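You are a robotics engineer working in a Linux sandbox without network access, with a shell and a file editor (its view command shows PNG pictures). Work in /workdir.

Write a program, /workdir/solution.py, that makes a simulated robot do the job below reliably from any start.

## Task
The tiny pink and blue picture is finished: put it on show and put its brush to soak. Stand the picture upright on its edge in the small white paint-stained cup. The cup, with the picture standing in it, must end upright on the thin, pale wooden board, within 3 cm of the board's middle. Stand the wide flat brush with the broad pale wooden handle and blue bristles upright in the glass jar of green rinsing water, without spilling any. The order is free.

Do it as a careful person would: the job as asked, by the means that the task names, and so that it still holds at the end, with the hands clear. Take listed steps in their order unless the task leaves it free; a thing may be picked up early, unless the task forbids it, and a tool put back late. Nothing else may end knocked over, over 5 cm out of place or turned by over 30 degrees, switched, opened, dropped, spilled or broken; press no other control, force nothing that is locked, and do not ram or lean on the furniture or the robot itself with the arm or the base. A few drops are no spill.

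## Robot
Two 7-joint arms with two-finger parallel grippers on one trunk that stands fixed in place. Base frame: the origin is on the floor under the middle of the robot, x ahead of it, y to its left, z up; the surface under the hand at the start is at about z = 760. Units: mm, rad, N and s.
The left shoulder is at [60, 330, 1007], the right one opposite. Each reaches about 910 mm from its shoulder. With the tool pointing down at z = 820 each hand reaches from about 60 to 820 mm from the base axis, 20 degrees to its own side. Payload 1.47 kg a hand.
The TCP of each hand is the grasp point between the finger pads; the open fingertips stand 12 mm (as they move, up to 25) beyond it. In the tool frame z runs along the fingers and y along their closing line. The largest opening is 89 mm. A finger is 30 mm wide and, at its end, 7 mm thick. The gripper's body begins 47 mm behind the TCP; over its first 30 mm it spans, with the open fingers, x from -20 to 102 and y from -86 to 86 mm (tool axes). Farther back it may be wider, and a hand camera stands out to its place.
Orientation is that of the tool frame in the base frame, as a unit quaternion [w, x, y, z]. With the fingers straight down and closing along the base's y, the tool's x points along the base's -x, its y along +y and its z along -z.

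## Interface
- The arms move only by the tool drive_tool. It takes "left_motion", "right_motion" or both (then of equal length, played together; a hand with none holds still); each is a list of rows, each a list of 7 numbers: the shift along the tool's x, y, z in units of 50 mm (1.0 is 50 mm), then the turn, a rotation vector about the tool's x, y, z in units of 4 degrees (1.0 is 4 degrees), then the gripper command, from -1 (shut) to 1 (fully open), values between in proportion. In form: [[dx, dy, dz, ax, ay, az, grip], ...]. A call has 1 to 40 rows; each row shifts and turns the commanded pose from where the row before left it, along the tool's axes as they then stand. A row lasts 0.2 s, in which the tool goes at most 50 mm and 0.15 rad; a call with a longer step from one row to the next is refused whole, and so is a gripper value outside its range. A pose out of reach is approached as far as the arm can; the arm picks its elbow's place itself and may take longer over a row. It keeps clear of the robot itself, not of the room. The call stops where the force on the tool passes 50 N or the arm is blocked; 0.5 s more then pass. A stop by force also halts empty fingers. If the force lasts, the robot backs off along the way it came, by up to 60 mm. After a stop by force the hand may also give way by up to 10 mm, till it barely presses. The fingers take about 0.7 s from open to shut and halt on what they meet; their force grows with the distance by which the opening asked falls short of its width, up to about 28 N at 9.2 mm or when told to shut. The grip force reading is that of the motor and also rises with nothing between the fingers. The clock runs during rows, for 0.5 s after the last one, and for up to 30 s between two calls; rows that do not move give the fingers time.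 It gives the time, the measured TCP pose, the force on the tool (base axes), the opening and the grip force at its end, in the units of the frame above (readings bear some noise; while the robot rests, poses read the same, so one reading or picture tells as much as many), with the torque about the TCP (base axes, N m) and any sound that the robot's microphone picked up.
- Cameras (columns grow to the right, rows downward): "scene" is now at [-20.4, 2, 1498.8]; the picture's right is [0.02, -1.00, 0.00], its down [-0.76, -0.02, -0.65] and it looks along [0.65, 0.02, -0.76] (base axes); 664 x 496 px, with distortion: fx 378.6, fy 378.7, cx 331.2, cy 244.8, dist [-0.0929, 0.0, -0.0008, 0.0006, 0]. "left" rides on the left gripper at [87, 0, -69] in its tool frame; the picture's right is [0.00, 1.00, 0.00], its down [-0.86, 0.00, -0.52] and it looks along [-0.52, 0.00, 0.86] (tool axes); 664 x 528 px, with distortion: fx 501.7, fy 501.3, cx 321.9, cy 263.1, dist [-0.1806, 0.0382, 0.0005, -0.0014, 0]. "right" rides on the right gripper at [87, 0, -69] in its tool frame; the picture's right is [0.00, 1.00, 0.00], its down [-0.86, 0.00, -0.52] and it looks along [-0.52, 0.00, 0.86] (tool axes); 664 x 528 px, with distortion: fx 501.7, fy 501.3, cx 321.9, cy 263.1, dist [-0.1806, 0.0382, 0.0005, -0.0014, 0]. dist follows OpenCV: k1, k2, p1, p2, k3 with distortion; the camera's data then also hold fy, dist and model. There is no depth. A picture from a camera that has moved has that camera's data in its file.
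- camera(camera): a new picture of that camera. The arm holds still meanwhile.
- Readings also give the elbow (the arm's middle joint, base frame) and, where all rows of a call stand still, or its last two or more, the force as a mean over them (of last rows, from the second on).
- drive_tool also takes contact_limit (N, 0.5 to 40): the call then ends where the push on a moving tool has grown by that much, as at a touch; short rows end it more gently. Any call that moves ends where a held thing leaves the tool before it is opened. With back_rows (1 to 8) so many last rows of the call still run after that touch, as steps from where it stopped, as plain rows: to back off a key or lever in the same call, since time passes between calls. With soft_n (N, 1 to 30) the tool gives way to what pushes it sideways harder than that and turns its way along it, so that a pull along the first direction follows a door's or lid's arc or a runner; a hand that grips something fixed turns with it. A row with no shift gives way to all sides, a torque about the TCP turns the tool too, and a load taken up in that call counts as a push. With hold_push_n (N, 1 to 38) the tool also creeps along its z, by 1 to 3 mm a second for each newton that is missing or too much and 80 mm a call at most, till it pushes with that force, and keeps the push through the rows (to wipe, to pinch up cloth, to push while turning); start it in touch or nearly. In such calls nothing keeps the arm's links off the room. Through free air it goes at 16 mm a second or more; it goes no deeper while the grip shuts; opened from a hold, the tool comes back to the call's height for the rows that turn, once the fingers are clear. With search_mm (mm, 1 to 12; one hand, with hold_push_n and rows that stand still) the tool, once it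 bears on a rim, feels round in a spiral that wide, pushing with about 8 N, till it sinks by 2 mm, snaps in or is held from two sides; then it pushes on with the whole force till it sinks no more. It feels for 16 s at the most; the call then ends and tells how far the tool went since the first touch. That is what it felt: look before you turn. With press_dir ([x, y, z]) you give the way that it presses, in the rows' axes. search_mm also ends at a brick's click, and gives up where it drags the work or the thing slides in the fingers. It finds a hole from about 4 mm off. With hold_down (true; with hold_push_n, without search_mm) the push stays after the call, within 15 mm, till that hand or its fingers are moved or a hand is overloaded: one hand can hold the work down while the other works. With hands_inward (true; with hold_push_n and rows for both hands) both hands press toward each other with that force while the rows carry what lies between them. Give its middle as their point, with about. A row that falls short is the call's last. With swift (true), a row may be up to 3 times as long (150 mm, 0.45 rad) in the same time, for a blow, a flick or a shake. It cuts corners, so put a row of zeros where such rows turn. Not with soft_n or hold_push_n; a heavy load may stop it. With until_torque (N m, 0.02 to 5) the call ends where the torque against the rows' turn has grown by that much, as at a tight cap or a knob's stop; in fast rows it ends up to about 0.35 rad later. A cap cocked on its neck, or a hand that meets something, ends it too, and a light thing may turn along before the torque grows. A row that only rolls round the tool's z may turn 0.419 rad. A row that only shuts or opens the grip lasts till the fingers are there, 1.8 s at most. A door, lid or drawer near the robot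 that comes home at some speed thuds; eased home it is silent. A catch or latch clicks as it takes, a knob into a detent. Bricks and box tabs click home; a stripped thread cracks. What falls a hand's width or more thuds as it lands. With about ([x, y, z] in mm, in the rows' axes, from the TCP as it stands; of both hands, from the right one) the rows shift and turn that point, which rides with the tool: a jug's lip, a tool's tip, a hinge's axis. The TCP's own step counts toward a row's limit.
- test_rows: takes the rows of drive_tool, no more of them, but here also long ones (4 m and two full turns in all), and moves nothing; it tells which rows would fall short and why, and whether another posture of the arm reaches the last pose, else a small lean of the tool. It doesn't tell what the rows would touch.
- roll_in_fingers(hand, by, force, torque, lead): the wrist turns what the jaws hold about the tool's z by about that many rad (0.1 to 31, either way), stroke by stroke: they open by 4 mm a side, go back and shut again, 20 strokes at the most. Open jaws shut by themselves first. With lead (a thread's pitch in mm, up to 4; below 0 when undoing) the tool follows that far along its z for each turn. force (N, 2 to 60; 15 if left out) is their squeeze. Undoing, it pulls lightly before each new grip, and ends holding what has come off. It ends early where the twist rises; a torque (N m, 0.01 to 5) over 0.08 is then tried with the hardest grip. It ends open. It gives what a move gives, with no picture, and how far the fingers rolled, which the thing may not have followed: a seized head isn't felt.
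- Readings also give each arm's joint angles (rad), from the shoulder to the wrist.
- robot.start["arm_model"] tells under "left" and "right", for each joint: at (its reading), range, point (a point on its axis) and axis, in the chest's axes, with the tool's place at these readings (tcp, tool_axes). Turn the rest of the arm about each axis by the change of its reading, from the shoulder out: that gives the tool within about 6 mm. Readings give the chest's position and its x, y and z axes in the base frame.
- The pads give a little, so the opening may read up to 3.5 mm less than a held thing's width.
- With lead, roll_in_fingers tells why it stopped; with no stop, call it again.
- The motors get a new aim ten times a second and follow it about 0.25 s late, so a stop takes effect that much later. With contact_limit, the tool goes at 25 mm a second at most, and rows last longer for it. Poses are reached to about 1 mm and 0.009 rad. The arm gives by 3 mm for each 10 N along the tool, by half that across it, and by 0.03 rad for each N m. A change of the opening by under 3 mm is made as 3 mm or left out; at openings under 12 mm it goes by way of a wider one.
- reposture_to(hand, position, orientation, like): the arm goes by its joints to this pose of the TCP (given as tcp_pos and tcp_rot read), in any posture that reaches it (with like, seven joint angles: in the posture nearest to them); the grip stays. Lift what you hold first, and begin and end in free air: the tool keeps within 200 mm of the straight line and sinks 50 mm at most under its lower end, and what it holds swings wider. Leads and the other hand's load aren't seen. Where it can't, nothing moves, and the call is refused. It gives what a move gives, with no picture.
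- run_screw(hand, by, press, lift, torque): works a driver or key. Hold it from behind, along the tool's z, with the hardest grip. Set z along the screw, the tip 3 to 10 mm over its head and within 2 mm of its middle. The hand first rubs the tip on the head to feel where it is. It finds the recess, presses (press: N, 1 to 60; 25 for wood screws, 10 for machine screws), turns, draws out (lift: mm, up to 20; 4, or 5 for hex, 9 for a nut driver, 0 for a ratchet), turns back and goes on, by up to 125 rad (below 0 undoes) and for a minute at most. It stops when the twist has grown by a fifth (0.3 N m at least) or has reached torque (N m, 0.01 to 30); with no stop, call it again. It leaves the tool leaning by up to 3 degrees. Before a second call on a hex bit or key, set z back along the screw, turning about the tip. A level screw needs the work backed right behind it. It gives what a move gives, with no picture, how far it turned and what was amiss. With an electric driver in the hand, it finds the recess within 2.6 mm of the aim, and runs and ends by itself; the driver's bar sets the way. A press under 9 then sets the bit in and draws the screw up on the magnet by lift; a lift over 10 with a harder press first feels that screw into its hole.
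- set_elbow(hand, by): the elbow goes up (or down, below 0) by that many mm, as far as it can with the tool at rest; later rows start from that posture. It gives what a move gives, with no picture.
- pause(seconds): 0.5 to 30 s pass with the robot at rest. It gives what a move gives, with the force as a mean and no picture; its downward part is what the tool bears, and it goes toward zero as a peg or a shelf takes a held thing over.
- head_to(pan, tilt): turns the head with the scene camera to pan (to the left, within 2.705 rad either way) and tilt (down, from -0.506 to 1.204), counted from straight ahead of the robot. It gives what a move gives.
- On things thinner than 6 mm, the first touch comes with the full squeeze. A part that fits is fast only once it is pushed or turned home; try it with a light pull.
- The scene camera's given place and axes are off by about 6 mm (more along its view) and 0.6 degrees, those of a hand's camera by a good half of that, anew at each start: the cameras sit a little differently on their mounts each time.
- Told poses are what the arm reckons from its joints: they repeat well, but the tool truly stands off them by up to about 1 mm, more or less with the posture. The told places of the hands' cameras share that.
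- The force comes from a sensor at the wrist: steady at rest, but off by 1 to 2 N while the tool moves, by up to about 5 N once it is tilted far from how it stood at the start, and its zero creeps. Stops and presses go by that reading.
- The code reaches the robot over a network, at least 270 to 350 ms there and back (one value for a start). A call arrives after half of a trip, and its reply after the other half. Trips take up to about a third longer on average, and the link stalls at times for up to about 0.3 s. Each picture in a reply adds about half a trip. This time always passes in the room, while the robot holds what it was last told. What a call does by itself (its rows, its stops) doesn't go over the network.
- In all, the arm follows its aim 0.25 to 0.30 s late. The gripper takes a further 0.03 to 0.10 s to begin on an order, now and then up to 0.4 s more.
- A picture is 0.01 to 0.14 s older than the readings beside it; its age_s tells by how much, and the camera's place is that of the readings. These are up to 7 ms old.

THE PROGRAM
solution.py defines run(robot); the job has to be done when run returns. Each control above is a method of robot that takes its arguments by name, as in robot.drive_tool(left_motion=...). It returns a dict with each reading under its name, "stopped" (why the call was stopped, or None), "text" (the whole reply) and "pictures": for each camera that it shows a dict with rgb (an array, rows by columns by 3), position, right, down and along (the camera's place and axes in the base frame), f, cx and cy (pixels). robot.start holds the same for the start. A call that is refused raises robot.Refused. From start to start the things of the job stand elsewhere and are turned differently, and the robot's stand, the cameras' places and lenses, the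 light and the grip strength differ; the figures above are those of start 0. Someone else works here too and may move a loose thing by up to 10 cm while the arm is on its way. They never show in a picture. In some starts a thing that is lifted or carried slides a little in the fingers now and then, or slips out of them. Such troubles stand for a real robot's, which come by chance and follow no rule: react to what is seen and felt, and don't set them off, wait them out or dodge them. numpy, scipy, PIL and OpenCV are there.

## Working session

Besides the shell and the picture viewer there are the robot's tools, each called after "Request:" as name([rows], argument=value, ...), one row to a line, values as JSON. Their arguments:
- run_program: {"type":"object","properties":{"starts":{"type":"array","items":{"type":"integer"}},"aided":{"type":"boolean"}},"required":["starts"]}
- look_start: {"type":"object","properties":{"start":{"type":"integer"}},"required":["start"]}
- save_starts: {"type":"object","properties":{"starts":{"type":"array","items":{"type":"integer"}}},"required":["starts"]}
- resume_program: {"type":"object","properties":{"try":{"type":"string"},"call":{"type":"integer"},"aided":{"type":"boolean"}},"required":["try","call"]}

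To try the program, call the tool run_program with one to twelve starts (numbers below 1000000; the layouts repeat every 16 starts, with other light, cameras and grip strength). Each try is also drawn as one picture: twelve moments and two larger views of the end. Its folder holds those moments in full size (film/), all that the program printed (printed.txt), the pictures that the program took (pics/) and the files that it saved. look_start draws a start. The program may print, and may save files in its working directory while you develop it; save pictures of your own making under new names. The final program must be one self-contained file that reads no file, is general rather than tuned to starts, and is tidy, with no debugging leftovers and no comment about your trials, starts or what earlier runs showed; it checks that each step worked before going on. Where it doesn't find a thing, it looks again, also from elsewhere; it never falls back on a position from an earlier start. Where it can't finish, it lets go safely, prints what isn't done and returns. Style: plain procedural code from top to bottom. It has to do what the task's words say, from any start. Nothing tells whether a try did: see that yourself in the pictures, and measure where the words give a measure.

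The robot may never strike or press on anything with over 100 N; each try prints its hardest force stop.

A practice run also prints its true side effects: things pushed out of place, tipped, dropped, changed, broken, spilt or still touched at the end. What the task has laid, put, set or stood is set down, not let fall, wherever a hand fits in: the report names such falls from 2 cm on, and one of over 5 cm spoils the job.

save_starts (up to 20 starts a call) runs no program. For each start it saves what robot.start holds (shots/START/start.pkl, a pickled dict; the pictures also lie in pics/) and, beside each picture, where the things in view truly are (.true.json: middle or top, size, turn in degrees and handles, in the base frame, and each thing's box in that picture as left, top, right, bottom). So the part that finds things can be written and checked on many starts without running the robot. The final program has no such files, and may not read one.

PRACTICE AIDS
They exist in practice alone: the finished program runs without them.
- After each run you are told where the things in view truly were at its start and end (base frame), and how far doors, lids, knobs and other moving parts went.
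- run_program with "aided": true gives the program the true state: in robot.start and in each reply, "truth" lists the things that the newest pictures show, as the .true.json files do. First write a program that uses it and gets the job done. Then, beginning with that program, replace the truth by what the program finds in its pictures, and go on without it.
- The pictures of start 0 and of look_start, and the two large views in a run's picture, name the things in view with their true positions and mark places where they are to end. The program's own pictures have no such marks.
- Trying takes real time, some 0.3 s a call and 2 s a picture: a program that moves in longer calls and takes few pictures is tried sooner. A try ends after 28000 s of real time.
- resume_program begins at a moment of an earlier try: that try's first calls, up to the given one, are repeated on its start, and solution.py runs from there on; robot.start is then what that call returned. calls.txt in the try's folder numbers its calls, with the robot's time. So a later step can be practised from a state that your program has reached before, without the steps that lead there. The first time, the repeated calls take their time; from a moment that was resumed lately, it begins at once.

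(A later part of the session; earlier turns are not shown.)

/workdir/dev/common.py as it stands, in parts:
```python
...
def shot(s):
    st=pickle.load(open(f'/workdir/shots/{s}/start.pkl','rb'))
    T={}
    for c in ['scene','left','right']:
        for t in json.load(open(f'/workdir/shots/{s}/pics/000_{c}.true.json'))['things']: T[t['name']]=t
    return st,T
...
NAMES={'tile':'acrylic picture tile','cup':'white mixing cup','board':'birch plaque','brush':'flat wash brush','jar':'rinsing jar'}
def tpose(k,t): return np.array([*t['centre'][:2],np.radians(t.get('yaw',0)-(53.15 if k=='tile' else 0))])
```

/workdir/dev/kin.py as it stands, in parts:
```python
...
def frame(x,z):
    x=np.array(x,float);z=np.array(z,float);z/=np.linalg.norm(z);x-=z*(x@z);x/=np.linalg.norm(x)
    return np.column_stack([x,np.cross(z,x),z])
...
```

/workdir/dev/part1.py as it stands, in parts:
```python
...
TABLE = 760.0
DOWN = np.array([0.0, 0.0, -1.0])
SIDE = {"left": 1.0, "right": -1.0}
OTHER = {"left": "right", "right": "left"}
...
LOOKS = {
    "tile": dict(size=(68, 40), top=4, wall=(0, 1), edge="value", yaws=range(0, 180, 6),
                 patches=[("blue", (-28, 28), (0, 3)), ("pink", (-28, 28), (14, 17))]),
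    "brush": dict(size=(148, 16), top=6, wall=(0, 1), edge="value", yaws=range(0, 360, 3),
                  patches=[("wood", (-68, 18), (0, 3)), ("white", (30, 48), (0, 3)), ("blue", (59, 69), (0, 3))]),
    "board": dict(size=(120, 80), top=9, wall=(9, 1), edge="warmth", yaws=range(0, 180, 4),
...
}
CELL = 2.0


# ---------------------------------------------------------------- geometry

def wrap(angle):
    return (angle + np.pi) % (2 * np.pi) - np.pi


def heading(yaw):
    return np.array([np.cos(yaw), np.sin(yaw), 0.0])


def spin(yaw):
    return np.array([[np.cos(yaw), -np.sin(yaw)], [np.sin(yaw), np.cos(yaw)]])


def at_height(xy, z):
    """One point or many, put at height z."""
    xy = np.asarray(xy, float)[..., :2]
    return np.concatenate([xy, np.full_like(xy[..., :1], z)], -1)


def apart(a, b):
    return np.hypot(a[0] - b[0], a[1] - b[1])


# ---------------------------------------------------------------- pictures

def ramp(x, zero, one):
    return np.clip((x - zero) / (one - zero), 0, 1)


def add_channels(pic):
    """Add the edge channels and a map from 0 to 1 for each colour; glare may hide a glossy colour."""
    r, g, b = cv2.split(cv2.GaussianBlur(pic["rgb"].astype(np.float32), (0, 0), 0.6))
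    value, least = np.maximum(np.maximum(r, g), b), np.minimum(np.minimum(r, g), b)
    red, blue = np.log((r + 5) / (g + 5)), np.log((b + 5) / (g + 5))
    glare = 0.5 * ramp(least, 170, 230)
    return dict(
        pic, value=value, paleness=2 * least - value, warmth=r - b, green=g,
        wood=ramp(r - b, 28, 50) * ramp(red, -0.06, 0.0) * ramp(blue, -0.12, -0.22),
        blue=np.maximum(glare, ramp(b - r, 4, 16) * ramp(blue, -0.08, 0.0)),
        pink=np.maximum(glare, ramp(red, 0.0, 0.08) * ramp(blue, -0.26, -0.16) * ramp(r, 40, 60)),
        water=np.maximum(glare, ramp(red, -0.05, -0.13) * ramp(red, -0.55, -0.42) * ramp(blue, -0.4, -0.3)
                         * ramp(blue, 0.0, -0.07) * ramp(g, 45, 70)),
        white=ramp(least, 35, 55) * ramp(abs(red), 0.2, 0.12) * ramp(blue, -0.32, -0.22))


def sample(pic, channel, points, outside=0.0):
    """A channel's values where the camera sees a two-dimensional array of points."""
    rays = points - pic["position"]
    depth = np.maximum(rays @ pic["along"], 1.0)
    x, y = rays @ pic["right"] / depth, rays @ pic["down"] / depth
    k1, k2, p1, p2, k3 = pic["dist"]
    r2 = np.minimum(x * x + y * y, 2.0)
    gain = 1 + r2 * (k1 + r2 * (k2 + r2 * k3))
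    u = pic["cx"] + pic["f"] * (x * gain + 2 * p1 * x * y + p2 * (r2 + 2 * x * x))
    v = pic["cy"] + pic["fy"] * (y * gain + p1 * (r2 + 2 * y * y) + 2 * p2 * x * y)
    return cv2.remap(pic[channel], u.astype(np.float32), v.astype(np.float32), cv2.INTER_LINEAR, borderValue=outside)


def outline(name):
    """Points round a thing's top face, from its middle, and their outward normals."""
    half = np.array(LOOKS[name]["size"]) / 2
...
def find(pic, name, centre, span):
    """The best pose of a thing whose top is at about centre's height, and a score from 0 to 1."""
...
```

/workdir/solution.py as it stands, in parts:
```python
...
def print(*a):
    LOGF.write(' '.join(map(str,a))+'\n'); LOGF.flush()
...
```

```bash
cd /workdir/dev; python - <<'E'
s=open('part1.py').read()
s=s.replace('size=(68, 40), top=4','size=(69, 41), top=4')
s=s.replace('''CELL = 2.0

''','''CELL = 2.0
CLEAR, FAINT = 0.4, 0.2  # match scores: enough to find a thing, and to follow one already found

# How the flat things are held: their measures, how far from the middle the first hand grips, how
# much of the upper end the second hand takes, and the lean at which they are left in their vessel.
FLAT = {
    "tile": dict(length=68, width=41, thick=4, grip_at=12, overlap=20, lean=0.0),
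    "brush": dict(length=148, width=16, thick=6, grip_at=5, overlap=30, lean=0.19),
}
# The vessels' rim and inner floor, counted from the face that is sought.
VESSELS = {"cup": dict(rim=0, floor=-56), "jar": dict(rim=49, floor=-51)}
GOALS = {"cup": "board", "tile": "cup", "brush": "jar"}

SHOULDER = {"left": (60.0, 330.0), "right": (60.0, -330.0)}
HOVER = 955.0  # at this height a hand and what it carries flat pass over everything
HANDOVER = (410.0, 0.0, 945.0)
SEARCH_SPOTS = [(x, y) for x in (450, 300, 600) for y in (0, 180, -180)]
CUP_OPENING, CUP_GRIP = 80.0, 58.5
TRIES = 6


class Setback(Exception):
    """A step did not work out; the job goes on from a new look at the table."""

''')
s=s.replace('''    return np.hypot(a[0] - b[0], a[1] - b[1])
''','''    return np.hypot(a[0] - b[0], a[1] - b[1])


def turn(rotation_vector):
    return Rotation.from_rotvec(rotation_vector).as_matrix()


def turn_between(a, b):
    return Rotation.from_matrix(a.T @ b).as_rotvec()


def axes(x, z):
    return np.column_stack([x, np.cross(z, x), z])


def tool_axes(yaw, lean=(0.0, 0.0, 0.0)):
    """A tool that points down with its camera side toward yaw, then leaned by a rotation vector."""
    return turn(lean) @ axes(heading(yaw), DOWN)


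def yaw_and_lean(rot):
    normal = np.cross(DOWN, rot[:, 2])
    lean = normal / np.sinc(np.arccos(np.clip(DOWN @ rot[:, 2], -1, 1)) / np.pi)
    x = turn(-lean) @ rot[:, 0]
    return np.arctan2(x[1], x[0]), lean


def bearing(hand, point):
    return np.arctan2(point[1] - SHOULDER[hand][1], point[0] - SHOULDER[hand][0])


def fingertip(opening):
    """How far the fingertips stand beyond the TCP."""
    return np.interp(opening, [0, 16, 40, 56, 72, 89], [24.6, 24.8, 23.7, 21.4, 17.6, 12.0])


def beside(name, pose, points):
    """Level distance of points from a thing's outline; below zero inside it."""
    half = np.array(LOOKS[name]["size"]) / 2
    local = (np.asarray(points)[..., :2] - pose[:2]) @ spin(pose[3])
    if len(half) == 1:
        return np.linalg.norm(local, axis=-1) - half[0]
    excess = abs(local) - half
    return np.linalg.norm(np.maximum(excess, 0), axis=-1) + np.minimum(excess.max(-1), 0)
''')
open('part1.py','w').write(s)
E
cat > part2.py <<'E'


# ---------------------------------------------------------------- motion

def measured(job, hand):
    w, x, y, z = job.readings[hand + "_tcp_rot"]
    return np.array(job.readings[hand + "_tcp_pos"], float), Rotation.from_quat([x, y, z, w]).as_matrix()


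def check_grip(job, hand):
    """Raise if the fingers have lost what they held."""
    if hand in job.held and abs(job.readings[hand + "_width"] - job.held[hand].width) > job.held[hand].play:
        raise Setback(f"the {job.held[hand].name} has slipped in the {hand} hand")


def drive(job, hand, point, rot, step=40.0, **options):
    """Drive straight toward a pose, never swinging the camera past the shoulder; tells if it got there."""
    point = np.asarray(point, float)
    start, start_rot = job.aim[hand]
    (yaw0, lean0), (yaw1, lean1) = yaw_and_lean(start_rot), yaw_and_lean(rot)
    wound = bearing(hand, start) + SIDE[hand] * job.readings[hand + "_joint angles"][6]
    yaw0 = wound + wrap(yaw0 - wound)
    yaw1 = bearing(hand, point) + wrap(yaw1 - bearing(hand, point))
    count = 1 + int(max(np.linalg.norm(point - start) / step, (abs(yaw1 - yaw0) + np.linalg.norm(lean1 - lean0)) / 0.14))
    poses = [(start + t * (point - start), tool_axes(yaw0 + t * (yaw1 - yaw0), lean0 + t * (lean1 - lean0)))
             for t in np.linspace(0, 1, count + 1)]
    rows = np.array([[*(rot_a.T @ (b - a) / 50), *(np.degrees(turn_between(rot_a, rot_b)) / 4),
                      job.opening[hand] / 44.5 - 1] for (a, rot_a), (b, rot_b) in zip(poses, poses[1:])])
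    for first in range(0, count, 40):
        job.readings = job.robot.drive_tool(**{hand + "_motion": rows[first:first + 40].tolist()}, **options)
        if job.readings["stopped"]:
            break
    now, now_rot = measured(job, hand)
    shift, twist = now - point, turn_between(rot, now_rot)
    arrived = not job.readings["stopped"] and np.linalg.norm(shift) < 3.5 and np.linalg.norm(twist) < 0.04
    # Rows count from the commanded pose, which the readings give only with noise.
    job.aim[hand] = (point + shift / 2, rot @ turn(twist / 2)) if arrived else (now, now_rot)
    check_grip(job, hand)
    return arrived


def move(job, hand, point, rot, step=40.0):
    """Go through free air, and make sure of having arrived."""
    if not drive(job, hand, point, rot, step):
        if job.readings["stopped"] or not drive(job, hand, point, rot, step):
            raise Setback(f"the {hand} hand did not get to {np.round(point)}")


def feel(job, hand, point, rot, step, force, leeway=0.0):
    """Creep toward a pose; tells if it touched, which it may only within leeway of the pose."""
    for _ in range(2):
        if drive(job, hand, point, rot, step, contact_limit=force):
            return False
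        if job.readings["stopped"] and np.linalg.norm(job.aim[hand][0] - point) < leeway:
            return True
    raise Setback(f"the {hand} hand was stopped early at {np.round(job.aim[hand][0])}")


def set_fingers(job, hand, opening):
    job.opening[hand] = opening
    job.readings = job.robot.drive_tool(**{hand + "_motion": [[0, 0, 0, 0, 0, 0, opening / 44.5 - 1]]})
    return job.readings[hand + "_width"]


def grip(job, hand, name, squeeze, width, play, **more):
    """Close the fingers to squeeze; they have to come to rest at the thing's width, give or take play."""
    opening = job.opening[hand]
    if abs(set_fingers(job, hand, squeeze) - width) > play:
        set_fingers(job, hand, opening)
        raise Setback(f"the {hand} hand did not get hold of the {name}")
    job.held[hand] = SimpleNamespace(name=name, width=width, play=play, opening=opening, **more)


def release(job, hand, opening):
    del job.held[hand]
    if set_fingers(job, hand, opening) < opening - 4:
        set_fingers(job, hand, opening)


def back_off(job, hand, distance):
    point, rot = job.aim[hand]
    move(job, hand, point - distance * rot[:, 2], rot, 15)


def rise(job, hand, height=HOVER):
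    point, rot = job.aim[hand]
    if point[2] < height - 5:
        drive(job, hand, at_height(point, height), rot, 20)


def park(job, hand):
    """Take a hand to its own side, out of the other's way and out of the head's view."""
    spot = np.array([300.0, 520.0 * SIDE[hand], 1020.0])
    point, rot = job.aim[hand]
    if apart(point, spot) > 20:
        rise(job, hand)
        swing = np.clip(wrap(yaw_and_lean(rot)[0] - bearing(hand, point)), -1.5, 1.5)
        drive(job, hand, spot, tool_axes(bearing(hand, spot) + swing))


# ---------------------------------------------------------------- looking

def look(job, camera):
    pic = job.robot.camera(camera=camera)["pictures"][camera]
    pic = dict(pic, **{key: np.array(pic[key], float) for key in ("position", "right", "down", "along")})
    if camera in job.camera_shift:
        pic["position"] += measured(job, camera)[1] @ job.camera_shift[camera]
    return add_channels(pic)


def resting_height(job, name, point):
    """The height of a thing's top where it rests at point, on the table or on the board."""
    on_board = name != "board" and "board" in job.at and beside("board", job.at["board"], point) < 0
    return TABLE + LOOKS[name]["top"] + on_board * LOOKS["board"]["top"]


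def spot(job, pic, name, centre, span, least):
    """The pose of a resting thing within span of centre, or None if no match scores least."""
    pose, score = find(pic, name, at_height(centre, resting_height(job, name, centre)), span)
    if pose is not None and resting_height(job, name, pose) != resting_height(job, name, centre):
        pose, score = find(pic, name, at_height(pose, resting_height(job, name, pose)), 20)
    if score < least:
        return None
    if name == "tile" and name in job.at:
        pose[3] = job.at[name][3] + wrap(2 * (pose[3] - job.at[name][3])) / 2
    return pose


def view_from(job, hand, point, rot, height=HOVER):
    """Go over a point, as near as the arm gets, and take a picture."""
    park(job, OTHER[hand])
    rise(job, hand, min(height, HOVER))
    drive(job, hand, at_height(point, height), rot)
    return look(job, hand)


def close_look(job, hand, name, rot, height=HOVER, least=CLEAR):
    """Measure a thing from above, changing the viewpoint if glare hides it or it is off centre."""
    for shift in ((25, 0, 0), (25, 0, 0), (0, 55, 0), (0, -55, 0), (-30, 0, 0)):
        before = job.at[name]
        pose = spot(job, view_from(job, hand, before[:3] + rot @ shift, rot, height), name, before, 130, least)
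        if pose is not None:
            job.at[name] = pose
            if apart(pose, before) < 25:
                return pose
    raise Setback(f"the {name} is not where it was seen")


def nearer_hand(point):
    return min(SIDE, key=lambda hand: apart(point, SHOULDER[hand]))


def seek(job, name):
    """Find a thing with the hand cameras: first where it was last seen, then all over the table."""
    for point in ([job.at[name]] if name in job.at else []) + SEARCH_SPOTS:
        hand = nearer_hand(point)
        rot = tool_axes(bearing(hand, point))
        pose = spot(job, view_from(job, hand, at_height(point, 0) + 25 * rot[:, 0], rot, 1020), name, point, 180, FAINT)
        if pose is not None:
            job.at[name] = pose
            hand = nearer_hand(pose)
            try:
                close_look(job, hand, name, tool_axes(bearing(hand, pose) - SIDE[hand]))
                job.seen.add(name)
                return
            except Setback:
                del job.at[name]
    raise Setback(f"the {name} is nowhere to be seen")


def need(job, *names):
    for name in names:
        if name not in job.seen:
            seek(job, name)


def calibrate(job, hand):
    """Find how the hand's camera sits off its given place, by seeing one thing from three sides."""
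    for name in sorted(job.seen - {"jar"}, key=lambda n: abs(apart(job.at[n], SHOULDER[hand]) - 450)):
        terms, errors = [], []
        for swing in np.array([2.1, 0.0, -2.1]) * np.copysign(1, SIDE[hand] * job.readings[hand + "_joint angles"][6]):
            before = job.at[name]
            rot = tool_axes(bearing(hand, before) + swing)
            pose = spot(job, view_from(job, hand, before[:3] + 25 * rot[:, 0], rot), name, before, 50, CLEAR)
            if pose is not None:
                terms.append(np.c_[-measured(job, hand)[1], np.eye(3, 2)])
                errors.append(pose[:3] - (0, 0, resting_height(job, name, pose)))
        if len(terms) >= 2:
            solution = np.linalg.lstsq(np.vstack(terms), np.hstack(errors), rcond=None)[0]
            if abs(np.vstack(terms) @ solution - np.hstack(errors)).max() < 3.5 and np.linalg.norm(solution[:3]) < 16:
                job.camera_shift[hand] = solution[:3]
                return


def survey(job):
    """Clear the view and look over the whole table with the head camera."""
    for hand in SIDE:
        park(job, hand)
    pic = look(job, "scene")
    job.seen = set()
    for name in ("board", "cup", "jar", "tile", "brush"):
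        pose = spot(job, pic, name, (480, 40), 360, CLEAR)
        if pose is not None:
            job.seen.add(name)
            if name not in job.at or apart(pose, job.at[name]) > 25:
                job.at[name] = at_height(pose, resting_height(job, name, pose)).tolist() + [pose[3]]
                job.at[name] = np.array(job.at[name])
    for hand in SIDE:
        if hand not in job.camera_shift:
            calibrate(job, hand)


# ---------------------------------------------------------------- choosing hand and way

def hand_shape(opening):
    """Corner points of the fingers, their links, the gripper's body and the camera, in the tool frame."""
    finger, link = opening / 2 + 12, 51 + 0.39 * opening
    corners = [(15, opening / 2 + 8, fingertip(opening)), (0, opening / 2 + 8, fingertip(opening)), (15, finger, -20),
               (10, (finger + link) / 2, -33), (10, link, -45), (22, 52, -47), (22, 0, -47), (35, 52, -130)]
    camera = [(110, 0, -75), (90, 13, -62), (90, -13, -62), (60, 0, -100)]
    return np.array([(i * x, j * y, z) for x, y, z in corners for i in (1, -1) for j in (1, -1)] + camera)


def summit(job, name):
    """The height of a thing together with what may stand in it."""
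    inside = [FLAT[n]["length"] + VESSELS[name]["floor"] for n in job.stood if GOALS[n] == name]
    return job.at[name][2] + max([VESSELS[name]["rim"] if name in VESSELS else 0] + inside)


def clearance(job, points, skip):
    """The least gap between points and the things, counting tall clutter behind the far ones."""
    gaps = [np.maximum(beside(name, pose, points) - 2, points[:, 2] - summit(job, name)).min()
            for name, pose in job.at.items() if name not in skip]
    back = max([640] + [job.at[name][0] + 45 for name in ("cup", "board", "jar") if name in job.at])
    return min(gaps + [25, 15 + (back - points[:, 0].max()) / 2])


def ease(hand, point, yaw=None):
    """Zero or less: how well an arm reaches a point, with its camera side toward yaw."""
    distance = apart(point, SHOULDER[hand])
    swing = 0 if yaw is None else abs(np.degrees(wrap(yaw - bearing(hand, point))))
    return -0.005 * distance + 0.1 * min(0, 620 - distance) + 2 * min(0, 680 - distance) + 3 * min(0, 162 - swing)


def plan_cup(job):
    """The hand, its camera's swing from the arm's bearing, and the point by way of which the cup goes."""
    cup, board = job.at["cup"][:3], job.at["board"][:3]
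    shape = np.vstack([hand_shape(CUP_OPENING), [33 * heading(a) for a in np.radians(range(0, 360, 45))]])
    plans = []
    for hand in SIDE:
        for swing in np.radians(range(-160, 161, 10)):
            for detour in (0, -80, 80, -160, 160):
                via = (cup + board) / 2 + detour * heading(np.arctan2(*(board - cup)[1::-1]) + np.pi / 2)
                way = [cup - (0, 0, 2), *at_height(np.linspace([cup, via], [via, board], 6).reshape(-1, 3), TABLE + 80),
                       board + (0, 0, 58)]
                points = np.vstack([p + shape @ tool_axes(bearing(hand, p) + swing).T for p in way])
                merit = clearance(job, points, ["cup", "board"]) + sum(ease(hand, p) for p in (cup, via, board))
                plans.append((merit - 0.02 * abs(detour) - 0.5 * abs(swing), hand, swing, via))
    return max(plans, key=lambda plan: plan[0])[1:]


def flat_grip(name, pose, end, facing):
    """The TCP's place and yaw to grip a flat thing. end and facing are 1 or -1: the end that is to
    go down first, and whether the camera is on the side of that end."""
    toward = end * heading(pose[3])
    return pose[:3] + FLAT[name]["grip_at"] * toward, np.arctan2(facing * toward[1], facing * toward[0])


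def plan_flat(job, name):
    """The hand that picks a flat thing up, and the end and facing of its grip."""
    opening = FLAT[name]["width"] + 16
    plans = []
    for hand in SIDE:
        for end in (1, -1) if name == "tile" else (1,):
            for facing in (1, -1):
                point, yaw = flat_grip(name, job.at[name], end, facing)
                points = at_height(point, TABLE + fingertip(opening)) + hand_shape(opening) @ tool_axes(yaw).T
                merit = clearance(job, points, [name]) + ease(hand, point, yaw) + ease(OTHER[hand], job.at[GOALS[name]])
                plans.append((merit + 3 * facing, hand, end, facing))
    return max(plans, key=lambda plan: plan[0])[1:]
E
cat part1.py part2.py > core_t.py
cat > plan_ev.py <<'E'
from common import *
from core_t import *
import time
def mk(T):
    at={k:np.array([*T[n]['centre'][:2],TABLE+LOOKS[k]['top'],tpose(k,T[n])[2]]) for k,n in NAMES.items() if n in T}
    return SimpleNamespace(at=at,stood=set())
st0,T0=shot(0)
for s in range(16):
    st,T=shot(s)
    for s2 in (s+16,s+32):
        if any(n not in T for n in NAMES.values()): T=shot(s2)[1]
    job=mk(T)
    if len(job.at)<5: print(s,'missing',set(NAMES)-set(job.at)); continue
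    off=np.array(T['sponge']['centre'][:2])-T0['sponge']['centre'][:2] if 'sponge' in T else np.zeros(2)
    t=time.time(); hand,swing,via=plan_cup(job); t=time.time()-t
    cup,board=job.at['cup'][:3],job.at['board'][:3]
    def truegap(P):
        return min(np.maximum(np.hypot(P[:,0]-x-off[0],P[:,1]-y-off[1])-r,P[:,2]-top).min() for x,y,r,top in((735,-40,42,910),(750,190,42,985),(740,380,55,990),(700,-250,130,800),(700,-250,90,864)))
    P=np.vstack([p+hand_shape(80)@tool_axes(bearing(hand,p)+swing).T for p in (cup-(0,0,2),board+(0,0,58))])
    out=f"{s:2d} off{off} cup{cup[:2]} brd{board[:2]} jar{job.at['jar'][:2]} {hand[0]} sw{np.degrees(swing):.0f} det{apart(via,(cup+board)/2):.0f} cl{clearance(job,P,['cup','board']):.0f}/{truegap(P):.0f} d{max(apart(p,SHOULDER[hand]) for p in (cup,board)):.0f}"
    job.at['cup']=np.array([*board[:2],829,0])
    for name in ('tile','brush'):
        hand,end,facing=plan_flat(job,name); w=FLAT[name]['width']+16
        p,yaw=flat_grip(name,job.at[name],end,facing); P=at_height(p,TABLE+fingertip(w))+hand_shape(w)@tool_axes(yaw).T
        out+=f" | {name} {hand[0]} f{facing} cl{clearance(job,P,[name]):.0f} sw{np.degrees(wrap(yaw-bearing(hand,p))):.0f} d{apart(p,SHOULDER[hand]):.0f} dB{apart(job.at[GOALS[name]],SHOULDER[OTHER[hand]]):.0f}"
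        del job.at[name]; job.stood.add(name)
    print(out,round(t,1))
E
python plan_ev.py
```

```text
 0 off[0. 0.] cup[533.  79.] brd[403. 150.] jar[653. 124.] l sw0 det0 cl25/83 d535 | tile r f1 cl25 sw-82 d480 dB387 | brush r f1 cl25 sw-106 d509 dB628 0.2
 1 off[0. 0.] cup[478. -18.] brd[523. 242.] jar[524.  92.] l sw-80 det160 cl24/109 d544 | tile r f1 cl25 sw-156 d468 dB471 | brush r f1 cl25 sw123 d326 dB521 0.2
 2 off[0. 0.] cup[413. -18.] brd[462. 242.] jar[540.  51.] l sw10 det0 cl25/129 d496 | tile r f1 cl25 sw131 d433 dB412 | brush r f1 cl25 sw-49 d383 dB555 0.2
 3 off[0. 0.] cup[637.  50.] brd[437.  -1.] jar[535. 265.] l sw-150 det0 cl18/38 d641 | tile l f-1 cl22 sw71 d569 dB500 | brush r f1 cl13 sw142 d483 dB479 0.2
 4 off[0. 0.] cup[631. -64.] brd[517. 120.] jar[500. -65.] r sw150 det0 cl15/19 d641 | tile r f1 cl25 sw126 d510 dB503 | brush r f1 cl25 sw105 d369 dB591 0.2
 5 off[0. 0.] cup[642. -74.] brd[530.  46.] jar[666. 200.] r sw140 det0 cl25/8 d636 | tile r f1 cl25 sw-117 d460 dB549 | brush r f1 cl25 sw-35 d393 dB620 0.2
 6 off[-50.   0.] cup[432. -78.] brd[415. 143.] jar[554. 111.] l sw50 det0 cl25/80 d552 | tile r f1 cl25 sw-133 d423 dB401 | brush r f1 cl25 sw115 d328 dB540 0.2
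 7 off[0. 0.] cup[639. -45.] brd[336. 194.] jar[639.  66.] r sw120 det80 cl8/13 d645 | tile r f1 cl25 sw138 d469 dB308 | brush r f1 cl25 sw-87 d518 dB636 0.2
 8 off[0. 0.] cup[467. -59.] brd[355.  81.] jar[613. -12.] l sw0 det0 cl25/81 d563 | tile r f1 cl25 sw-136 d329 dB386 | brush r f1 cl25 sw-19 d493 dB650 0.2
 9 off[-50.   0.] cup[519.  27.] brd[316. 170.] jar[586. 127.] l sw-60 det0 cl25/57 d550 | tile r f1 cl25 sw98 d330 dB302 | brush r f1 cl25 sw-133 d459 dB564 0.2
10 off[-50.  50.] cup[368.  23.] brd[263. 217.] jar[546. 187.] l sw0 det0 cl25/121 d435 | tile r f1 cl25 sw100 d571 dB232 | brush r f1 cl25 sw-37 d396 dB507 0.2
11 off[0. 0.] cup[ 461. -176.] brd[558. -13.] jar[598. 153.] r sw110 det0 cl25/77 d590 | tile r f1 cl25 sw113 d374 dB605 | brush r f1 cl25 sw-126 d264 dB566 0.2
12 off[ 0. 50.] cup[480.  21.] brd[631. 213.] jar[598.  10.] l sw-160 det80 cl16/55 d583 | tile r f1 cl25 sw-126 d531 dB583 | brush r f1 cl25 sw49 d442 dB626 0.2
13 off[0. 0.] cup[402.  89.] brd[500. 249.] jar[566. -77.] l sw0 det0 cl25/105 d447 | tile r f1 cl25 sw-98 d487 dB447 | brush l f1 cl25 sw-93 d537 dB566 0.2
14 off[0. 0.] cup[450. 127.] brd[385. -76.] jar[571. 106.] l sw60 det0 cl25/151 d520 | tile l f1 cl25 sw-5 d394 dB412 | brush r f1 cl6 sw-19 d345 dB558 0.3
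15 off[0. 0.] cup[543. -68.] brd[371. 168.] jar[566. 152.] l sw-10 det0 cl25/40 d626 | tile r f1 cl25 sw102 d416 dB351 | brush r f1 cl25 sw-146 d480 dB536 0.2
```

```bash
cd /workdir/dev; python - <<'E'
s=open('part2.py').read()
s=s.replace('''    """The least gap between points and the things, counting tall clutter behind the far ones."""
    gaps = [np.maximum(beside(name, pose, points) - 2, points[:, 2] - summit(job, name)).min()
            for name, pose in job.at.items() if name not in skip]
    back = max([640] + [job.at[name][0] + 45 for name in ("cup", "board", "jar") if name in job.at])
    return min(gaps + [25, 15 + (back - points[:, 0].max()) / 2])
''','''    """The least gap between points and the things not in skip. Behind far things there may be tall clutter."""
    gaps = [np.maximum(beside(name, pose, points) - 2, points[:, 2] - summit(job, name)).min()
            for name, pose in job.at.items() if name not in skip]
    back = max([640] + [job.at[name][0] + 50 for name in skip])
    return min(gaps + [25, 12 + (back - points[:, 0].max()) / 2])
''')
s=s.replace("merit + 3 * facing","merit + 4 * facing")
s=s.replace('''                job.at[name] = at_height(pose, resting_height(job, name, pose)).tolist() + [pose[3]]
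                job.at[name] = np.array(job.at[name])
''','''                job.at[name] = pose
''')
s=s.replace('''def spot(job, pic, name, centre, span, least):
    """The pose of a resting thing within span of centre, or None if no match scores least."""
''','''def spot(job, pic, name, centre, span, least):
    """The pose of a resting thing within span of centre, or None if no match scores least.
    The tile looks the same from both ends, so it keeps the yaw nearer to its last one."""
''')
s=s.replace('''        before = job.at[name]
        pose = spot(job, view_from(job, hand, before[:3] + rot @ shift, rot, height), name, before, 130, least)
''','''        before = job.at[name]
        point = before[:3] + rot @ np.subtract(shift, (0, 0, height - before[2]))
        pose = spot(job, view_from(job, hand, point, rot, height), name, before, 130, least)
''')
s=s.replace('''def nearer_hand(point):''','''def confirm(job, hand, name):
    """Make sure from where the hand is that a thing is still in its place, and give that place."""
    pose = spot(job, look(job, hand), name, job.at[name], 40, FAINT)
    if pose is None or apart(pose, job.at[name]) > 10:
        raise Setback(f"the {name} is no longer in its place")
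    return pose


def nearer_hand(point):''')
s=s.replace('''def grip(job, hand, name, squeeze, width, play, **more):
    """Close the fingers to squeeze; they have to come to rest at the thing's width, give or take play."""
    opening = job.opening[hand]
    if abs(set_fingers(job, hand, squeeze) - width) > play:
        set_fingers(job, hand, opening)
        raise Setback(f"the {hand} hand did not get hold of the {name}")
    job.held[hand] = SimpleNamespace(name=name, width=width, play=play, opening=opening, **more)


def release(job, hand, opening):
    del job.held[hand]
    if set_fingers(job, hand, opening) < opening - 4:
        set_fingers(job, hand, opening)
''','''def grip(job, hand, name, width, squeeze=0.0):
    """Close the fingers toward squeeze; they have to come to rest at the thing's width."""
    opening = job.opening[hand]
    if abs(set_fingers(job, hand, squeeze) - width) > 2.5:
        set_fingers(job, hand, opening)
        raise Setback(f"the {hand} hand did not get hold of the {name}")
    job.grips[hand] = (name, width)


def release(job, hand, opening):
    job.grips.pop(hand, None)
    if set_fingers(job, hand, opening) < opening - 4:
        set_fingers(job, hand, opening)
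''')
s=s.replace('''    if hand in job.held and abs(job.readings[hand + "_width"] - job.held[hand].width) > job.held[hand].play:
        raise Setback(f"the {job.held[hand].name} has slipped in the {hand} hand")
''','''    if hand in job.grips:
        name, width = job.grips[hand]
        if abs(job.readings[hand + "_width"] - width) > 2.5:
            del job.grips[hand]
            raise Setback(f"the {name} has slipped in the {hand} hand")
''')
open('part2.py','w').write(s)
s=open('part1.py').read()
s=s.replace("CUP_OPENING, CUP_GRIP = 80.0, 58.5","CUP_OPENING, CUP_WIDTH, CUP_SQUEEZE = 80.0, 61.5, 57.0\nCUP_CARRY = 845.0  # the cup is carried low, round the jar")
open('part1.py','w').write(s)
s=open('part2.py').read()
s=s.replace("TABLE + 80)","CUP_CARRY)")
open('part2.py','w').write(s)
E
cat > part3.py <<'E'


# ---------------------------------------------------------------- steps

def move_cup(job):
    """Carry the cup to the middle of the board and set it down."""
    need(job, "cup", "board", "jar")
    planned = job.at["cup"]
    hand, swing, via = plan_cup(job)

    def rot_at(point):
        return tool_axes(bearing(hand, point) + swing)

    job.opening[hand] = CUP_OPENING
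    close_look(job, hand, "board", rot_at(job.at["board"]))
    cup = close_look(job, hand, "cup", rot_at(planned))
    if apart(cup, planned) > 25:
        raise Setback("the cup has been moved")
    rim, rot = resting_height(job, "cup", cup), rot_at(cup)
    move(job, hand, at_height(cup, rim + 80), rot)
    feel(job, hand, at_height(cup, rim + 24), rot, 5, 3)
    cup = confirm(job, hand, "cup")
    feel(job, hand, at_height(cup, rim - 2), rot, 4, 3)
    grip(job, hand, "cup", CUP_WIDTH, CUP_SQUEEZE)

    job.load = SimpleNamespace(name="cup", hand=hand, origin=job.aim[hand], way=[])
    for point in (cup, via, job.at["board"]):
        job.load.way.append((at_height(point, CUP_CARRY), rot_at(point)))
        move(job, hand, *job.load.way[-1], 15)
    board = confirm(job, hand, "board")
    if not feel(job, hand, at_height(board, resting_height(job, "cup", board) - 7), rot_at(board), 1.5, 2.5, 25):
        raise Setback("the cup did not meet the board")
    release(job, hand, CUP_OPENING)
    job.load = None
    job.at["cup"] = np.r_[board[:2], resting_height(job, "cup", board), 0.0]
    rise(job, hand)


def pick_flat(job, name):
    """Pinch a flat thing by its long edges with the fingertips just off the table, and lift it."""
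    planned, width = job.at[name], FLAT[name]["width"]
    hand, end, facing = plan_flat(job, name)
    job.opening[hand] = opening = width + 16
    pose = close_look(job, hand, name, tool_axes(flat_grip(name, planned, end, facing)[1]))
    if apart(pose, planned) > 25 or abs(wrap(pose[3] - planned[3])) > 0.25:
        raise Setback(f"the {name} has been moved")
    point, yaw = flat_grip(name, pose, end, facing)
    ground = resting_height(job, name, pose) - LOOKS[name]["top"]
    move(job, hand, at_height(point, HOVER - 30), tool_axes(yaw))
    move(job, hand, at_height(point, ground + 70), tool_axes(yaw), 20)
    point, yaw = flat_grip(name, confirm(job, hand, name), end, facing)
    rot = tool_axes(yaw)
    feel(job, hand, at_height(point, ground + 36), rot, 5, 3)
    if not feel(job, hand, at_height(point, ground + fingertip(opening) - 4), rot, 1.5, 2.5, 7.5):
        raise Setback(f"the fingers did not meet the table beside the {name}")
    move(job, hand, at_height(point, job.aim[hand][0][2] + fingertip(width) - fingertip(opening) + 0.3), rot)
    grip(job, hand, name, width)

    del job.at[name]
    job.load = SimpleNamespace(name=name, hand=hand, origin=job.aim[hand], way=[(at_height(point, HOVER), rot)],
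                               facing=facing)
    move(job, hand, *job.load.way[0], 15)


def hand_over(job, giver):
    """Pass the flat thing on. The hand that picked it up holds it by its edges, tilted by 45 degrees;
    the other comes along it from above and holds its upper end by the faces."""
    name, first, taker = job.load.name, job.load.hand, OTHER[giver]
    flat = FLAT[name]
    along, across = np.array([[0, SIDE[first], -1], [0, -SIDE[first], -1]]) / np.sqrt(2)
    by_edges = np.add(HANDOVER, (0, 20 * SIDE[first], 0))
    by_faces = (by_edges + (fingertip(flat["width"]) + 0.3 - flat["thick"] / 2) * across
                + (flat["overlap"] - fingertip(0) - flat["length"] / 2 - flat["grip_at"]) * along)
    holds = {first: (by_edges, axes(job.load.facing * along, across), flat["width"]),
             OTHER[first]: (by_faces, axes(heading(0), along), flat["thick"])}

    move(job, giver, *holds[giver][:2], 20)
    point, rot, width = holds[taker]
    job.opening[taker] = width + 26
    move(job, taker, point - 60 * rot[:, 2], rot)
    feel(job, taker, point, rot, 5, 3)
    grip(job, taker, name, width)
    release(job, giver, holds[giver][2] + 20)
    back_off(job, giver, 70)
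    park(job, giver)


def lower_into(job, hand, name):
    """Lower the thing that hangs from a hand into its vessel until it stands on the floor, and let go."""
    flat, vessel = FLAT[name], GOALS[name]
    length = flat["length"] - flat["overlap"] + fingertip(0)
    height = max(summit(job, n) for n in job.at) + 18 + length
    rise(job, hand, height)
    outward = bearing(hand, job.at[vessel])
    rot = tool_axes(outward - SIDE[hand] * np.pi / 2, flat["lean"] * np.cross(DOWN, heading(outward)))
    pose = close_look(job, hand, vessel, rot, height, FAINT)
    rim, floor = (resting_height(job, vessel, pose) + VESSELS[vessel][level] for level in ("rim", "floor"))

    def tip_at(point, z):
        return at_height(point, z) - length * rot[:, 2]

    move(job, hand, tip_at(pose, height - length), rot, 20)
    feel(job, hand, tip_at(pose, rim + 18), rot, 5, 3)
    pose = confirm(job, hand, vessel)
    move(job, hand, tip_at(pose, rim + 18), rot)
    feel(job, hand, tip_at(pose, rim - 12), rot, 4, 2.5)
    confirm(job, hand, vessel)
    foot = pose[:3] - 45 * flat["lean"] * heading(outward)
    if not feel(job, hand, tip_at(foot, floor - 12), rot, 1.5, 1.5, rim - floor - 10):
        raise Setback(f"the {name} did not meet the floor of the {vessel}")
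    release(job, hand, 16)
    job.load = None
    job.stood.add(name)
    back_off(job, hand, 50)


def place(job, name):
    if name == "cup":
        move_cup(job)
    else:
        need(job, name, GOALS[name])
        pick_flat(job, name)
        hand_over(job, job.load.hand)
        lower_into(job, OTHER[job.load.hand], name)


def holds_something(job, hand):
    return job.opening[hand] in (0, CUP_SQUEEZE) and job.readings[hand + "_width"] > job.opening[hand] + 2


def put_back(job):
    """Set the load down where it was picked up."""
    hand = job.load.hand
    if holds_something(job, OTHER[hand]):
        rise(job, OTHER[hand], max(summit(job, n) for n in job.at) + 18 + FLAT[job.load.name]["length"])
        hand_over(job, OTHER[hand])
    elif holds_something(job, hand):
        park(job, OTHER[hand])
    else:
        return
    for point, rot in reversed(job.load.way):
        move(job, hand, point, rot, 15)
    point, rot = job.load.origin
    feel(job, hand, point + (0, 0, 15), rot, 5, 3, 15)
    feel(job, hand, point - (0, 0, 4), rot, 1.5, 2.5, 35)
    release(job, hand, job.readings[hand + "_width"] + 16)


def let_go(job):
    """Empty the hands without dropping anything; failing all else, set the load down where it is."""
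    try:
        if job.load:
            put_back(job)
    except Setback as setback:
        print("Setback:", setback)
    job.load, job.grips = None, {}
    for hand in SIDE:
        if holds_something(job, hand):
            point, rot = job.aim[hand]
            drive(job, hand, at_height(point, TABLE + 15), rot, 3, contact_limit=2.5)
            release(job, hand, job.readings[hand + "_width"] + 16)


# ---------------------------------------------------------------- checks

def cup_on_board(job):
    need(job, "cup", "board")
    if apart(job.at["cup"], job.at["board"]) > 45:
        return False
    hand = nearer_hand(job.at["board"])
    rot = tool_axes(bearing(hand, job.at["board"]) - SIDE[hand])
    return apart(close_look(job, hand, "cup", rot, least=FAINT), close_look(job, hand, "board", rot, least=FAINT)) < 18


def stands_inside(job, name):
    """Tell if the tile's blue or the brush's handle shows in the mouth of its vessel, from any side."""
    vessel, colour = GOALS[name], LOOKS[name]["patches"][0][0]
    if name not in job.seen:
        need(job, vessel)
        hand = nearer_hand(job.at[vessel])
        for swing in (-2.4, 2.4, 0.0):
            rot = tool_axes(bearing(hand, job.at[vessel]) + SIDE[hand] * swing)
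            pic = view_from(job, hand, job.at[vessel][:3] + 30 * rot[:, 0], rot, 985)
            pose = spot(job, pic, vessel, job.at[vessel], 40, FAINT)
            if pose is not None:
                disc = np.array([[r * heading(a) for r in range(2, 29)] for a in np.radians(range(0, 360, 4))])
                mouth = disc + pose[:3] + (0, 0, VESSELS[vessel]["rim"])
                if np.mean(sample(pic, colour, mouth) > 0.7) > 0.03:
                    job.stood.add(name)
                    return True
    job.stood.discard(name)
    return False


def achieve(job, name):
    """Look whether a thing is where it belongs, and take it there until it is; tells if it is."""
    while True:
        try:
            survey(job)
            if cup_on_board(job) if name == "cup" else stands_inside(job, name):
                return True
            if job.tries[name] >= TRIES:
                return False
            job.tries[name] += 1
            place(job, name)
        except (Setback, job.robot.Refused) as setback:
            print("Setback:", setback)
            let_go(job)
            job.setbacks[name] += 1
            if job.setbacks[name] > TRIES:
                return False


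def run(robot):
    job = SimpleNamespace(
        robot=robot, readings=robot.start, opening=dict.fromkeys(SIDE, 88.0),
        camera_shift={},  # per hand: where its camera truly sits, from its given place
        grips={},         # per hand: what it grips, and at what width
        load=None,        # the thing on its way: who picked it up, where, and the way back there
        at={},            # the poses of the things, as last seen
        seen=set(),       # the things seen since the last survey
        stood=set(),      # the things that stand in their vessel
        tries=dict.fromkeys(GOALS, 0), setbacks=dict.fromkeys(GOALS, 0))
    job.aim = {hand: measured(job, hand) for hand in SIDE}
    robot.head_to(pan=0.0, tilt=0.95)

    # A later step may undo an earlier one, so go round until a whole round has had nothing to do.
    tries_before = None
    while tries_before != job.tries:
        tries_before = dict(job.tries)
        undone = [name for name in GOALS if not achieve(job, name)]

    for hand in SIDE:
        park(job, hand)
    for name in undone:
        print(f"Not done: the {name} does not stand {'on' if name == 'cup' else 'in'} the {GOALS[name]}.")
    if not undone:
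        print("Done: the picture stands in the cup on the board, and the brush in the jar.")
E
cat > footer.py <<'E'


# ================= development harness =================
import json as _json, traceback as _tb, sys as _sys
_LOG = open('log.txt', 'w'); _PICS = []
_N = {'tile':'acrylic picture tile','cup':'white mixing cup','board':'birch plaque','brush':'flat wash brush','jar':'rinsing jar'}
_T = {}; _calls = [0]; _print = print
def _log(*a): _LOG.write(' '.join(map(str, a)) + '\n'); _LOG.flush()
def print(*a): _log('!!', *a); _print(*a)
def _r(a, n=1): return np.round(np.asarray(a, float), n).tolist()
def _stack():
    f = _sys._getframe(2); out = []
    while f and f.f_code.co_name != '_run':
        if not f.f_code.co_name.startswith(('_', '<')) and f.f_code.co_name not in ('achieve', 'place', 'drive', 'look', 'run', 'view_from'): out.append(f.f_code.co_name)
        f = f.f_back
    return '/'.join(out[::-1])
def _truth(r):
    T = {k: t for k, n in _N.items() for t in (r.get('truth') or []) if t['name'] == n}
    for k, t in T.items():
        o = _T.get(k)
        if o is None or np.linalg.norm(np.subtract(o['centre'], t['centre'])) > 1.5 or o.get('tilt') != t.get('tilt'):
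            _log('      truth', k, t['centre'], 'tilt', t.get('tilt'), 'yaw', t.get('yaw'))
        _T[k] = t
    return T
class _Proxy:
    def __init__(s, robot): s.r = robot; s.start = robot.start; s.Refused = robot.Refused; s.last = robot.start
    def head_to(s, **k): _calls[0] += 1; return s.r.head_to(**k)
    def drive_tool(s, **k):
        r = s.last = s.r.drive_tool(**k); _calls[0] += 1
        h = 'left' if 'left_motion' in k else 'right'
        st = r['stopped'] or ''
        if 'changed by as much' in st: st = 'TOUCH'
        _log(_calls[0], r['clock'], _stack(), h[0].upper(), r[h + '_tcp_pos'], 'w', r[h + '_width'], r[h + '_grip_force'], 'F', r[h + '_contact_force'], 'q7', r[h + '_joint angles'][6], st, ('SOUND ' + str(r.get('sound'))) if r.get('sound') else '')
        return r
    def camera(s, camera):
        r = s.r.camera(camera=camera); _calls[0] += 1
        tag = _stack(); _log(_calls[0], '  PIC', len(_PICS), camera, tag)
        T = _truth(r)
        _PICS.append(dict(cam=camera, tag=tag, truth=T, tcp=[s.last.get(camera + '_tcp_pos'), s.last.get(camera + '_tcp_rot')], pos=_r(r['pictures'][camera]['position'])))
        _json.dump(_PICS, open('log.json', 'w'))
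        return r
_find = find
def find(pic, name, centre, span):
    pose, score = _find(pic, name, centre, span)
    t = _PICS[-1]['truth'].get(name); e = ''
    if t and pose is not None: e = 'err %s' % _r(pose[:3] - [*t['centre'][:2], t['foot_top_z'][0] + LOOKS[name]['top']])
    _log('      find', name, 'score %.2f' % score, None if pose is None else _r(pose[:3]) + [round(float(np.degrees(pose[3])))], e)
    return pose, score
_sample = sample
def sample(pic, channel, points, outside=0.0):
    v = _sample(pic, channel, points, outside)
    if _sys._getframe(1).f_code.co_name == 'stands_inside': _log('      share', channel, round(float(np.mean(v > 0.7)), 3))
    return v
def _logged(f):
    def _g(job, *a):
        r = f(job, *a); _log('      ' + f.__name__, a, r if r is not None else job.camera_shift); return r
    return _g
plan_cup, plan_flat, calibrate = _logged(plan_cup), _logged(plan_flat), _logged(calibrate)
_core_run = run
def _run(robot):
    try: _core_run(_Proxy(robot))
    except Exception: _log(_tb.format_exc()); raise
run = _run
E
cat > mk.sh <<'E'
#!/bin/bash
cd /workdir/dev
cat part1.py part2.py part3.py > core.py
if [ "$1" = final ]; then cp core.py ../solution.py; else cat core.py footer.py $1 > ../solution.py; fi
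python -c "import ast;ast.parse(open('/workdir/solution.py').read())" && wc -l core.py
E
chmod +x mk.sh; ./mk.sh; sed -i 's/core_t/core/' plan_ev.py; python plan_ev.py | cut -d']' -f5- | head -16; grep -n -i "sound\|thud" ../runs/006_start*/calls.txt | head -3; head -5 ../runs/006_start3/calls.txt
```

```text
779 core.py
 l sw-90 det0 cl25/110 d535 | tile r f1 cl25 sw-82 d480 dB387 | brush r f1 cl25 sw-106 d509 dB628 0.2
 l sw-80 det160 cl24/109 d544 | tile r f1 cl25 sw-156 d468 dB471 | brush r f1 cl25 sw123 d326 dB521 0.2
 l sw10 det0 cl25/129 d496 | tile r f1 cl25 sw131 d433 dB412 | brush r f1 cl25 sw-49 d383 dB555 0.2
 l sw-150 det0 cl18/38 d641 | tile l f1 cl14 sw-109 d569 dB500 | brush r f1 cl13 sw142 d483 dB479 0.2
 r sw150 det0 cl15/19 d641 | tile r f1 cl25 sw126 d510 dB503 | brush r f1 cl25 sw105 d369 dB591 0.2
 r sw160 det0 cl18/5 d636 | tile r f1 cl25 sw-117 d460 dB549 | brush r f1 cl25 sw-35 d393 dB620 0.2
 l sw-20 det0 cl25/80 d552 | tile r f1 cl25 sw-133 d423 dB401 | brush r f1 cl25 sw115 d328 dB540 0.2
 r sw120 det80 cl8/13 d645 | tile r f1 cl25 sw138 d469 dB308 | brush r f1 cl25 sw-87 d518 dB636 0.2
 l sw0 det0 cl25/81 d563 | tile r f1 cl25 sw-136 d329 dB386 | brush r f1 cl19 sw-19 d493 dB650 0.2
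 l sw-50 det0 cl25/64 d550 | tile r f1 cl25 sw98 d330 dB302 | brush r f1 cl25 sw-133 d459 dB564 0.2
 l sw0 det0 cl25/121 d435 | tile r f1 cl25 sw100 d571 dB232 | brush r f1 cl25 sw-37 d396 dB507 0.2
 r sw120 det0 cl25/84 d590 | tile r f1 cl25 sw113 d374 dB605 | brush r f1 cl25 sw-126 d264 dB566 0.2
 l sw-160 det80 cl16/55 d583 | tile r f1 cl25 sw-126 d531 dB583 | brush r f1 cl25 sw49 d442 dB626 0.2
 l sw0 det0 cl25/105 d447 | tile r f1 cl25 sw-98 d487 dB447 | brush l f1 cl25 sw-93 d537 dB566 0.2
 l sw-30 det0 cl25/162 d520 | tile l f1 cl25 sw-5 d394 dB412 | brush r f1 cl6 sw-19 d345 dB558 0.2
 l sw-10 det0 cl25/40 d626 | tile r f1 cl25 sw102 d416 dB351 | brush r f1 cl25 sw-146 d480 dB536 0.2
1 3.4 s drive_tool
2 6.8 s drive_tool
3 7.2 s camera
4 9.9 s drive_tool
5 10.2 s camera
```

Request:
run_program(starts=[0,7], aided=true)

```text
start 0: the program ran to its end; ended at 343 s after 144 calls; force stops 0; side effects: none; picture: runs/009_start0/film.png
truly, at the start (base frame, mm): acrylic picture tile middle [385.0, 21.0, 762.0], turned -163.0 degrees; white mixing cup middle [533.0, 79.0, 790.0], turned -37.0 degrees; birch plaque middle [403.0, 150.0, 764.0], turned -84.0 degrees; flat wash brush middle [509.0, -88.0, 763.0], turned -78.0 degrees; rinsing jar middle [653.0, 124.0, 812.0], turned 60.0 degrees; frosted mixing slab middle [370.0, 330.0, 763.0], turned -95.0 degrees; sponge middle [520.0, 380.0, 776.0]; slate bottle cap middle [662.0, -234.0, 857.0], turned -110.0 degrees; green yarn loop middle [535.0, -204.0, 765.0]; paint palette middle [364.0, -271.0, 765.0], turned -86.0 degrees; crumpled paper wad middle [497.0, -276.0, 780.0], turned -90.0 degrees
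truly, at the end (base frame, mm): acrylic picture tile middle [405.0, 150.0, 808.0], turned -117.0 degrees; white mixing cup middle [404.0, 150.0, 799.0], turned -37.0 degrees; birch plaque middle [403.0, 150.0, 764.0], turned -84.0 degrees; flat wash brush middle [630.0, 129.0, 838.0], turned -21.0 degrees; rinsing jar middle [653.0, 124.0, 812.0], turned 60.0 degrees; unfinished landscape painting middle [355.0, -575.0, 766.0], turned -93.0 degrees; cream liner brush middle [374.0, -399.0, 764.0], turned 32.0 degrees; blue flat brush middle [345.0, -390.0, 771.0], turned 24.0 degrees; grey mixing plate middle [395.0, -435.0, 760.0], turned -90.0 degrees; birch spotter brush middle [367.0, -385.0, 765.0], turned 26.0 degrees; amber round brush middle [355.0, -382.0, 764.0], turned 26.0 degrees; black rigger brush middle [354.0, -367.0, 769.0], turned 19.0 degrees; black long brush middle [338.0, -374.0, 763.0], turned 19.0 degrees; silver shader brush middle [326.0, -357.0, 764.0], turned 12.0 degrees; yellow yarn scrap middle [470.0, -452.0, 776.0]; slate blue brush middle [352.0, -360.0, 763.0], turned 14.0 degrees
truly, parts that move: water mister trigger turns from 0 (shut) to 20 (open) degrees: -0 at the start, -0 to -0 on the way, -0 at the end
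Done: the picture stands in the cup on the board, and the brush in the jar.

start 7: the program ran to its end; ended at 426 s after 188 calls; force stops 0; side effects: none; picture: runs/009_start7/film.png
truly, at the start (base frame, mm): acrylic picture tile middle [358.0, 44.0, 762.0], turned 64.0 degrees; white mixing cup middle [639.0, -45.0, 790.0], turned 97.0 degrees; birch plaque middle [336.0, 194.0, 764.0], turned 167.0 degrees; flat wash brush middle [489.0, -40.0, 763.0], turned -53.0 degrees; rinsing jar middle [639.0, 66.0, 812.0], turned 139.0 degrees; paint palette middle [364.0, -271.0, 765.0], turned -86.0 degrees; crumpled paper wad middle [497.0, -276.0, 780.0], turned -90.0 degrees; green yarn loop middle [535.0, -204.0, 765.0]; frosted mixing slab middle [370.0, 330.0, 763.0], turned -95.0 degrees; slate bottle cap middle [662.0, -234.0, 857.0], turned -110.0 degrees; green round brush middle [363.0, -338.0, 763.0], turned 4.0 degrees; teal filbert brush middle [459.0, -332.0, 766.0], turned 25.0 degrees; slate blue brush middle [352.0, -360.0, 763.0], turned 14.0 degrees; black rigger brush middle [354.0, -367.0, 769.0], turned 19.0 degrees; silver shader brush middle [326.0, -357.0, 764.0], turned 12.0 degrees; blue pencil middle [556.0, -263.0, 763.0], turned 98.0 degrees
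truly, at the end (base frame, mm): acrylic picture tile middle [340.0, 197.0, 808.0], turned 64.0 degrees; white mixing cup middle [340.0, 197.0, 799.0], turned 133.0 degrees; birch plaque middle [336.0, 194.0, 764.0], turned 167.0 degrees; flat wash brush middle [618.0, 77.0, 838.0], turned -25.0 degrees; rinsing jar middle [639.0, 66.0, 812.0], turned 139.0 degrees; unfinished landscape painting middle [355.0, -575.0, 766.0], turned -93.0 degrees; cream liner brush middle [374.0, -399.0, 764.0], turned 32.0 degrees; blue flat brush middle [345.0, -390.0, 771.0], turned 24.0 degrees; grey mixing plate middle [395.0, -435.0, 760.0], turned -90.0 degrees; birch spotter brush middle [367.0, -385.0, 765.0], turned 26.0 degrees; amber round brush middle [355.0, -382.0, 764.0], turned 26.0 degrees; black rigger brush middle [354.0, -367.0, 769.0], turned 19.0 degrees; black long brush middle [338.0, -374.0, 763.0], turned 19.0 degrees; silver shader brush middle [326.0, -357.0, 764.0], turned 12.0 degrees; yellow yarn scrap middle [470.0, -452.0, 776.0]; slate blue brush middle [352.0, -360.0, 763.0], turned 14.0 degrees
truly, parts that move: water mister trigger turns from 0 (shut) to 20 (open) degrees: -0 at the start, -0 to -0 on the way, -0 at the end
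Done: the picture stands in the cup on the board, and the brush in the jar.
```

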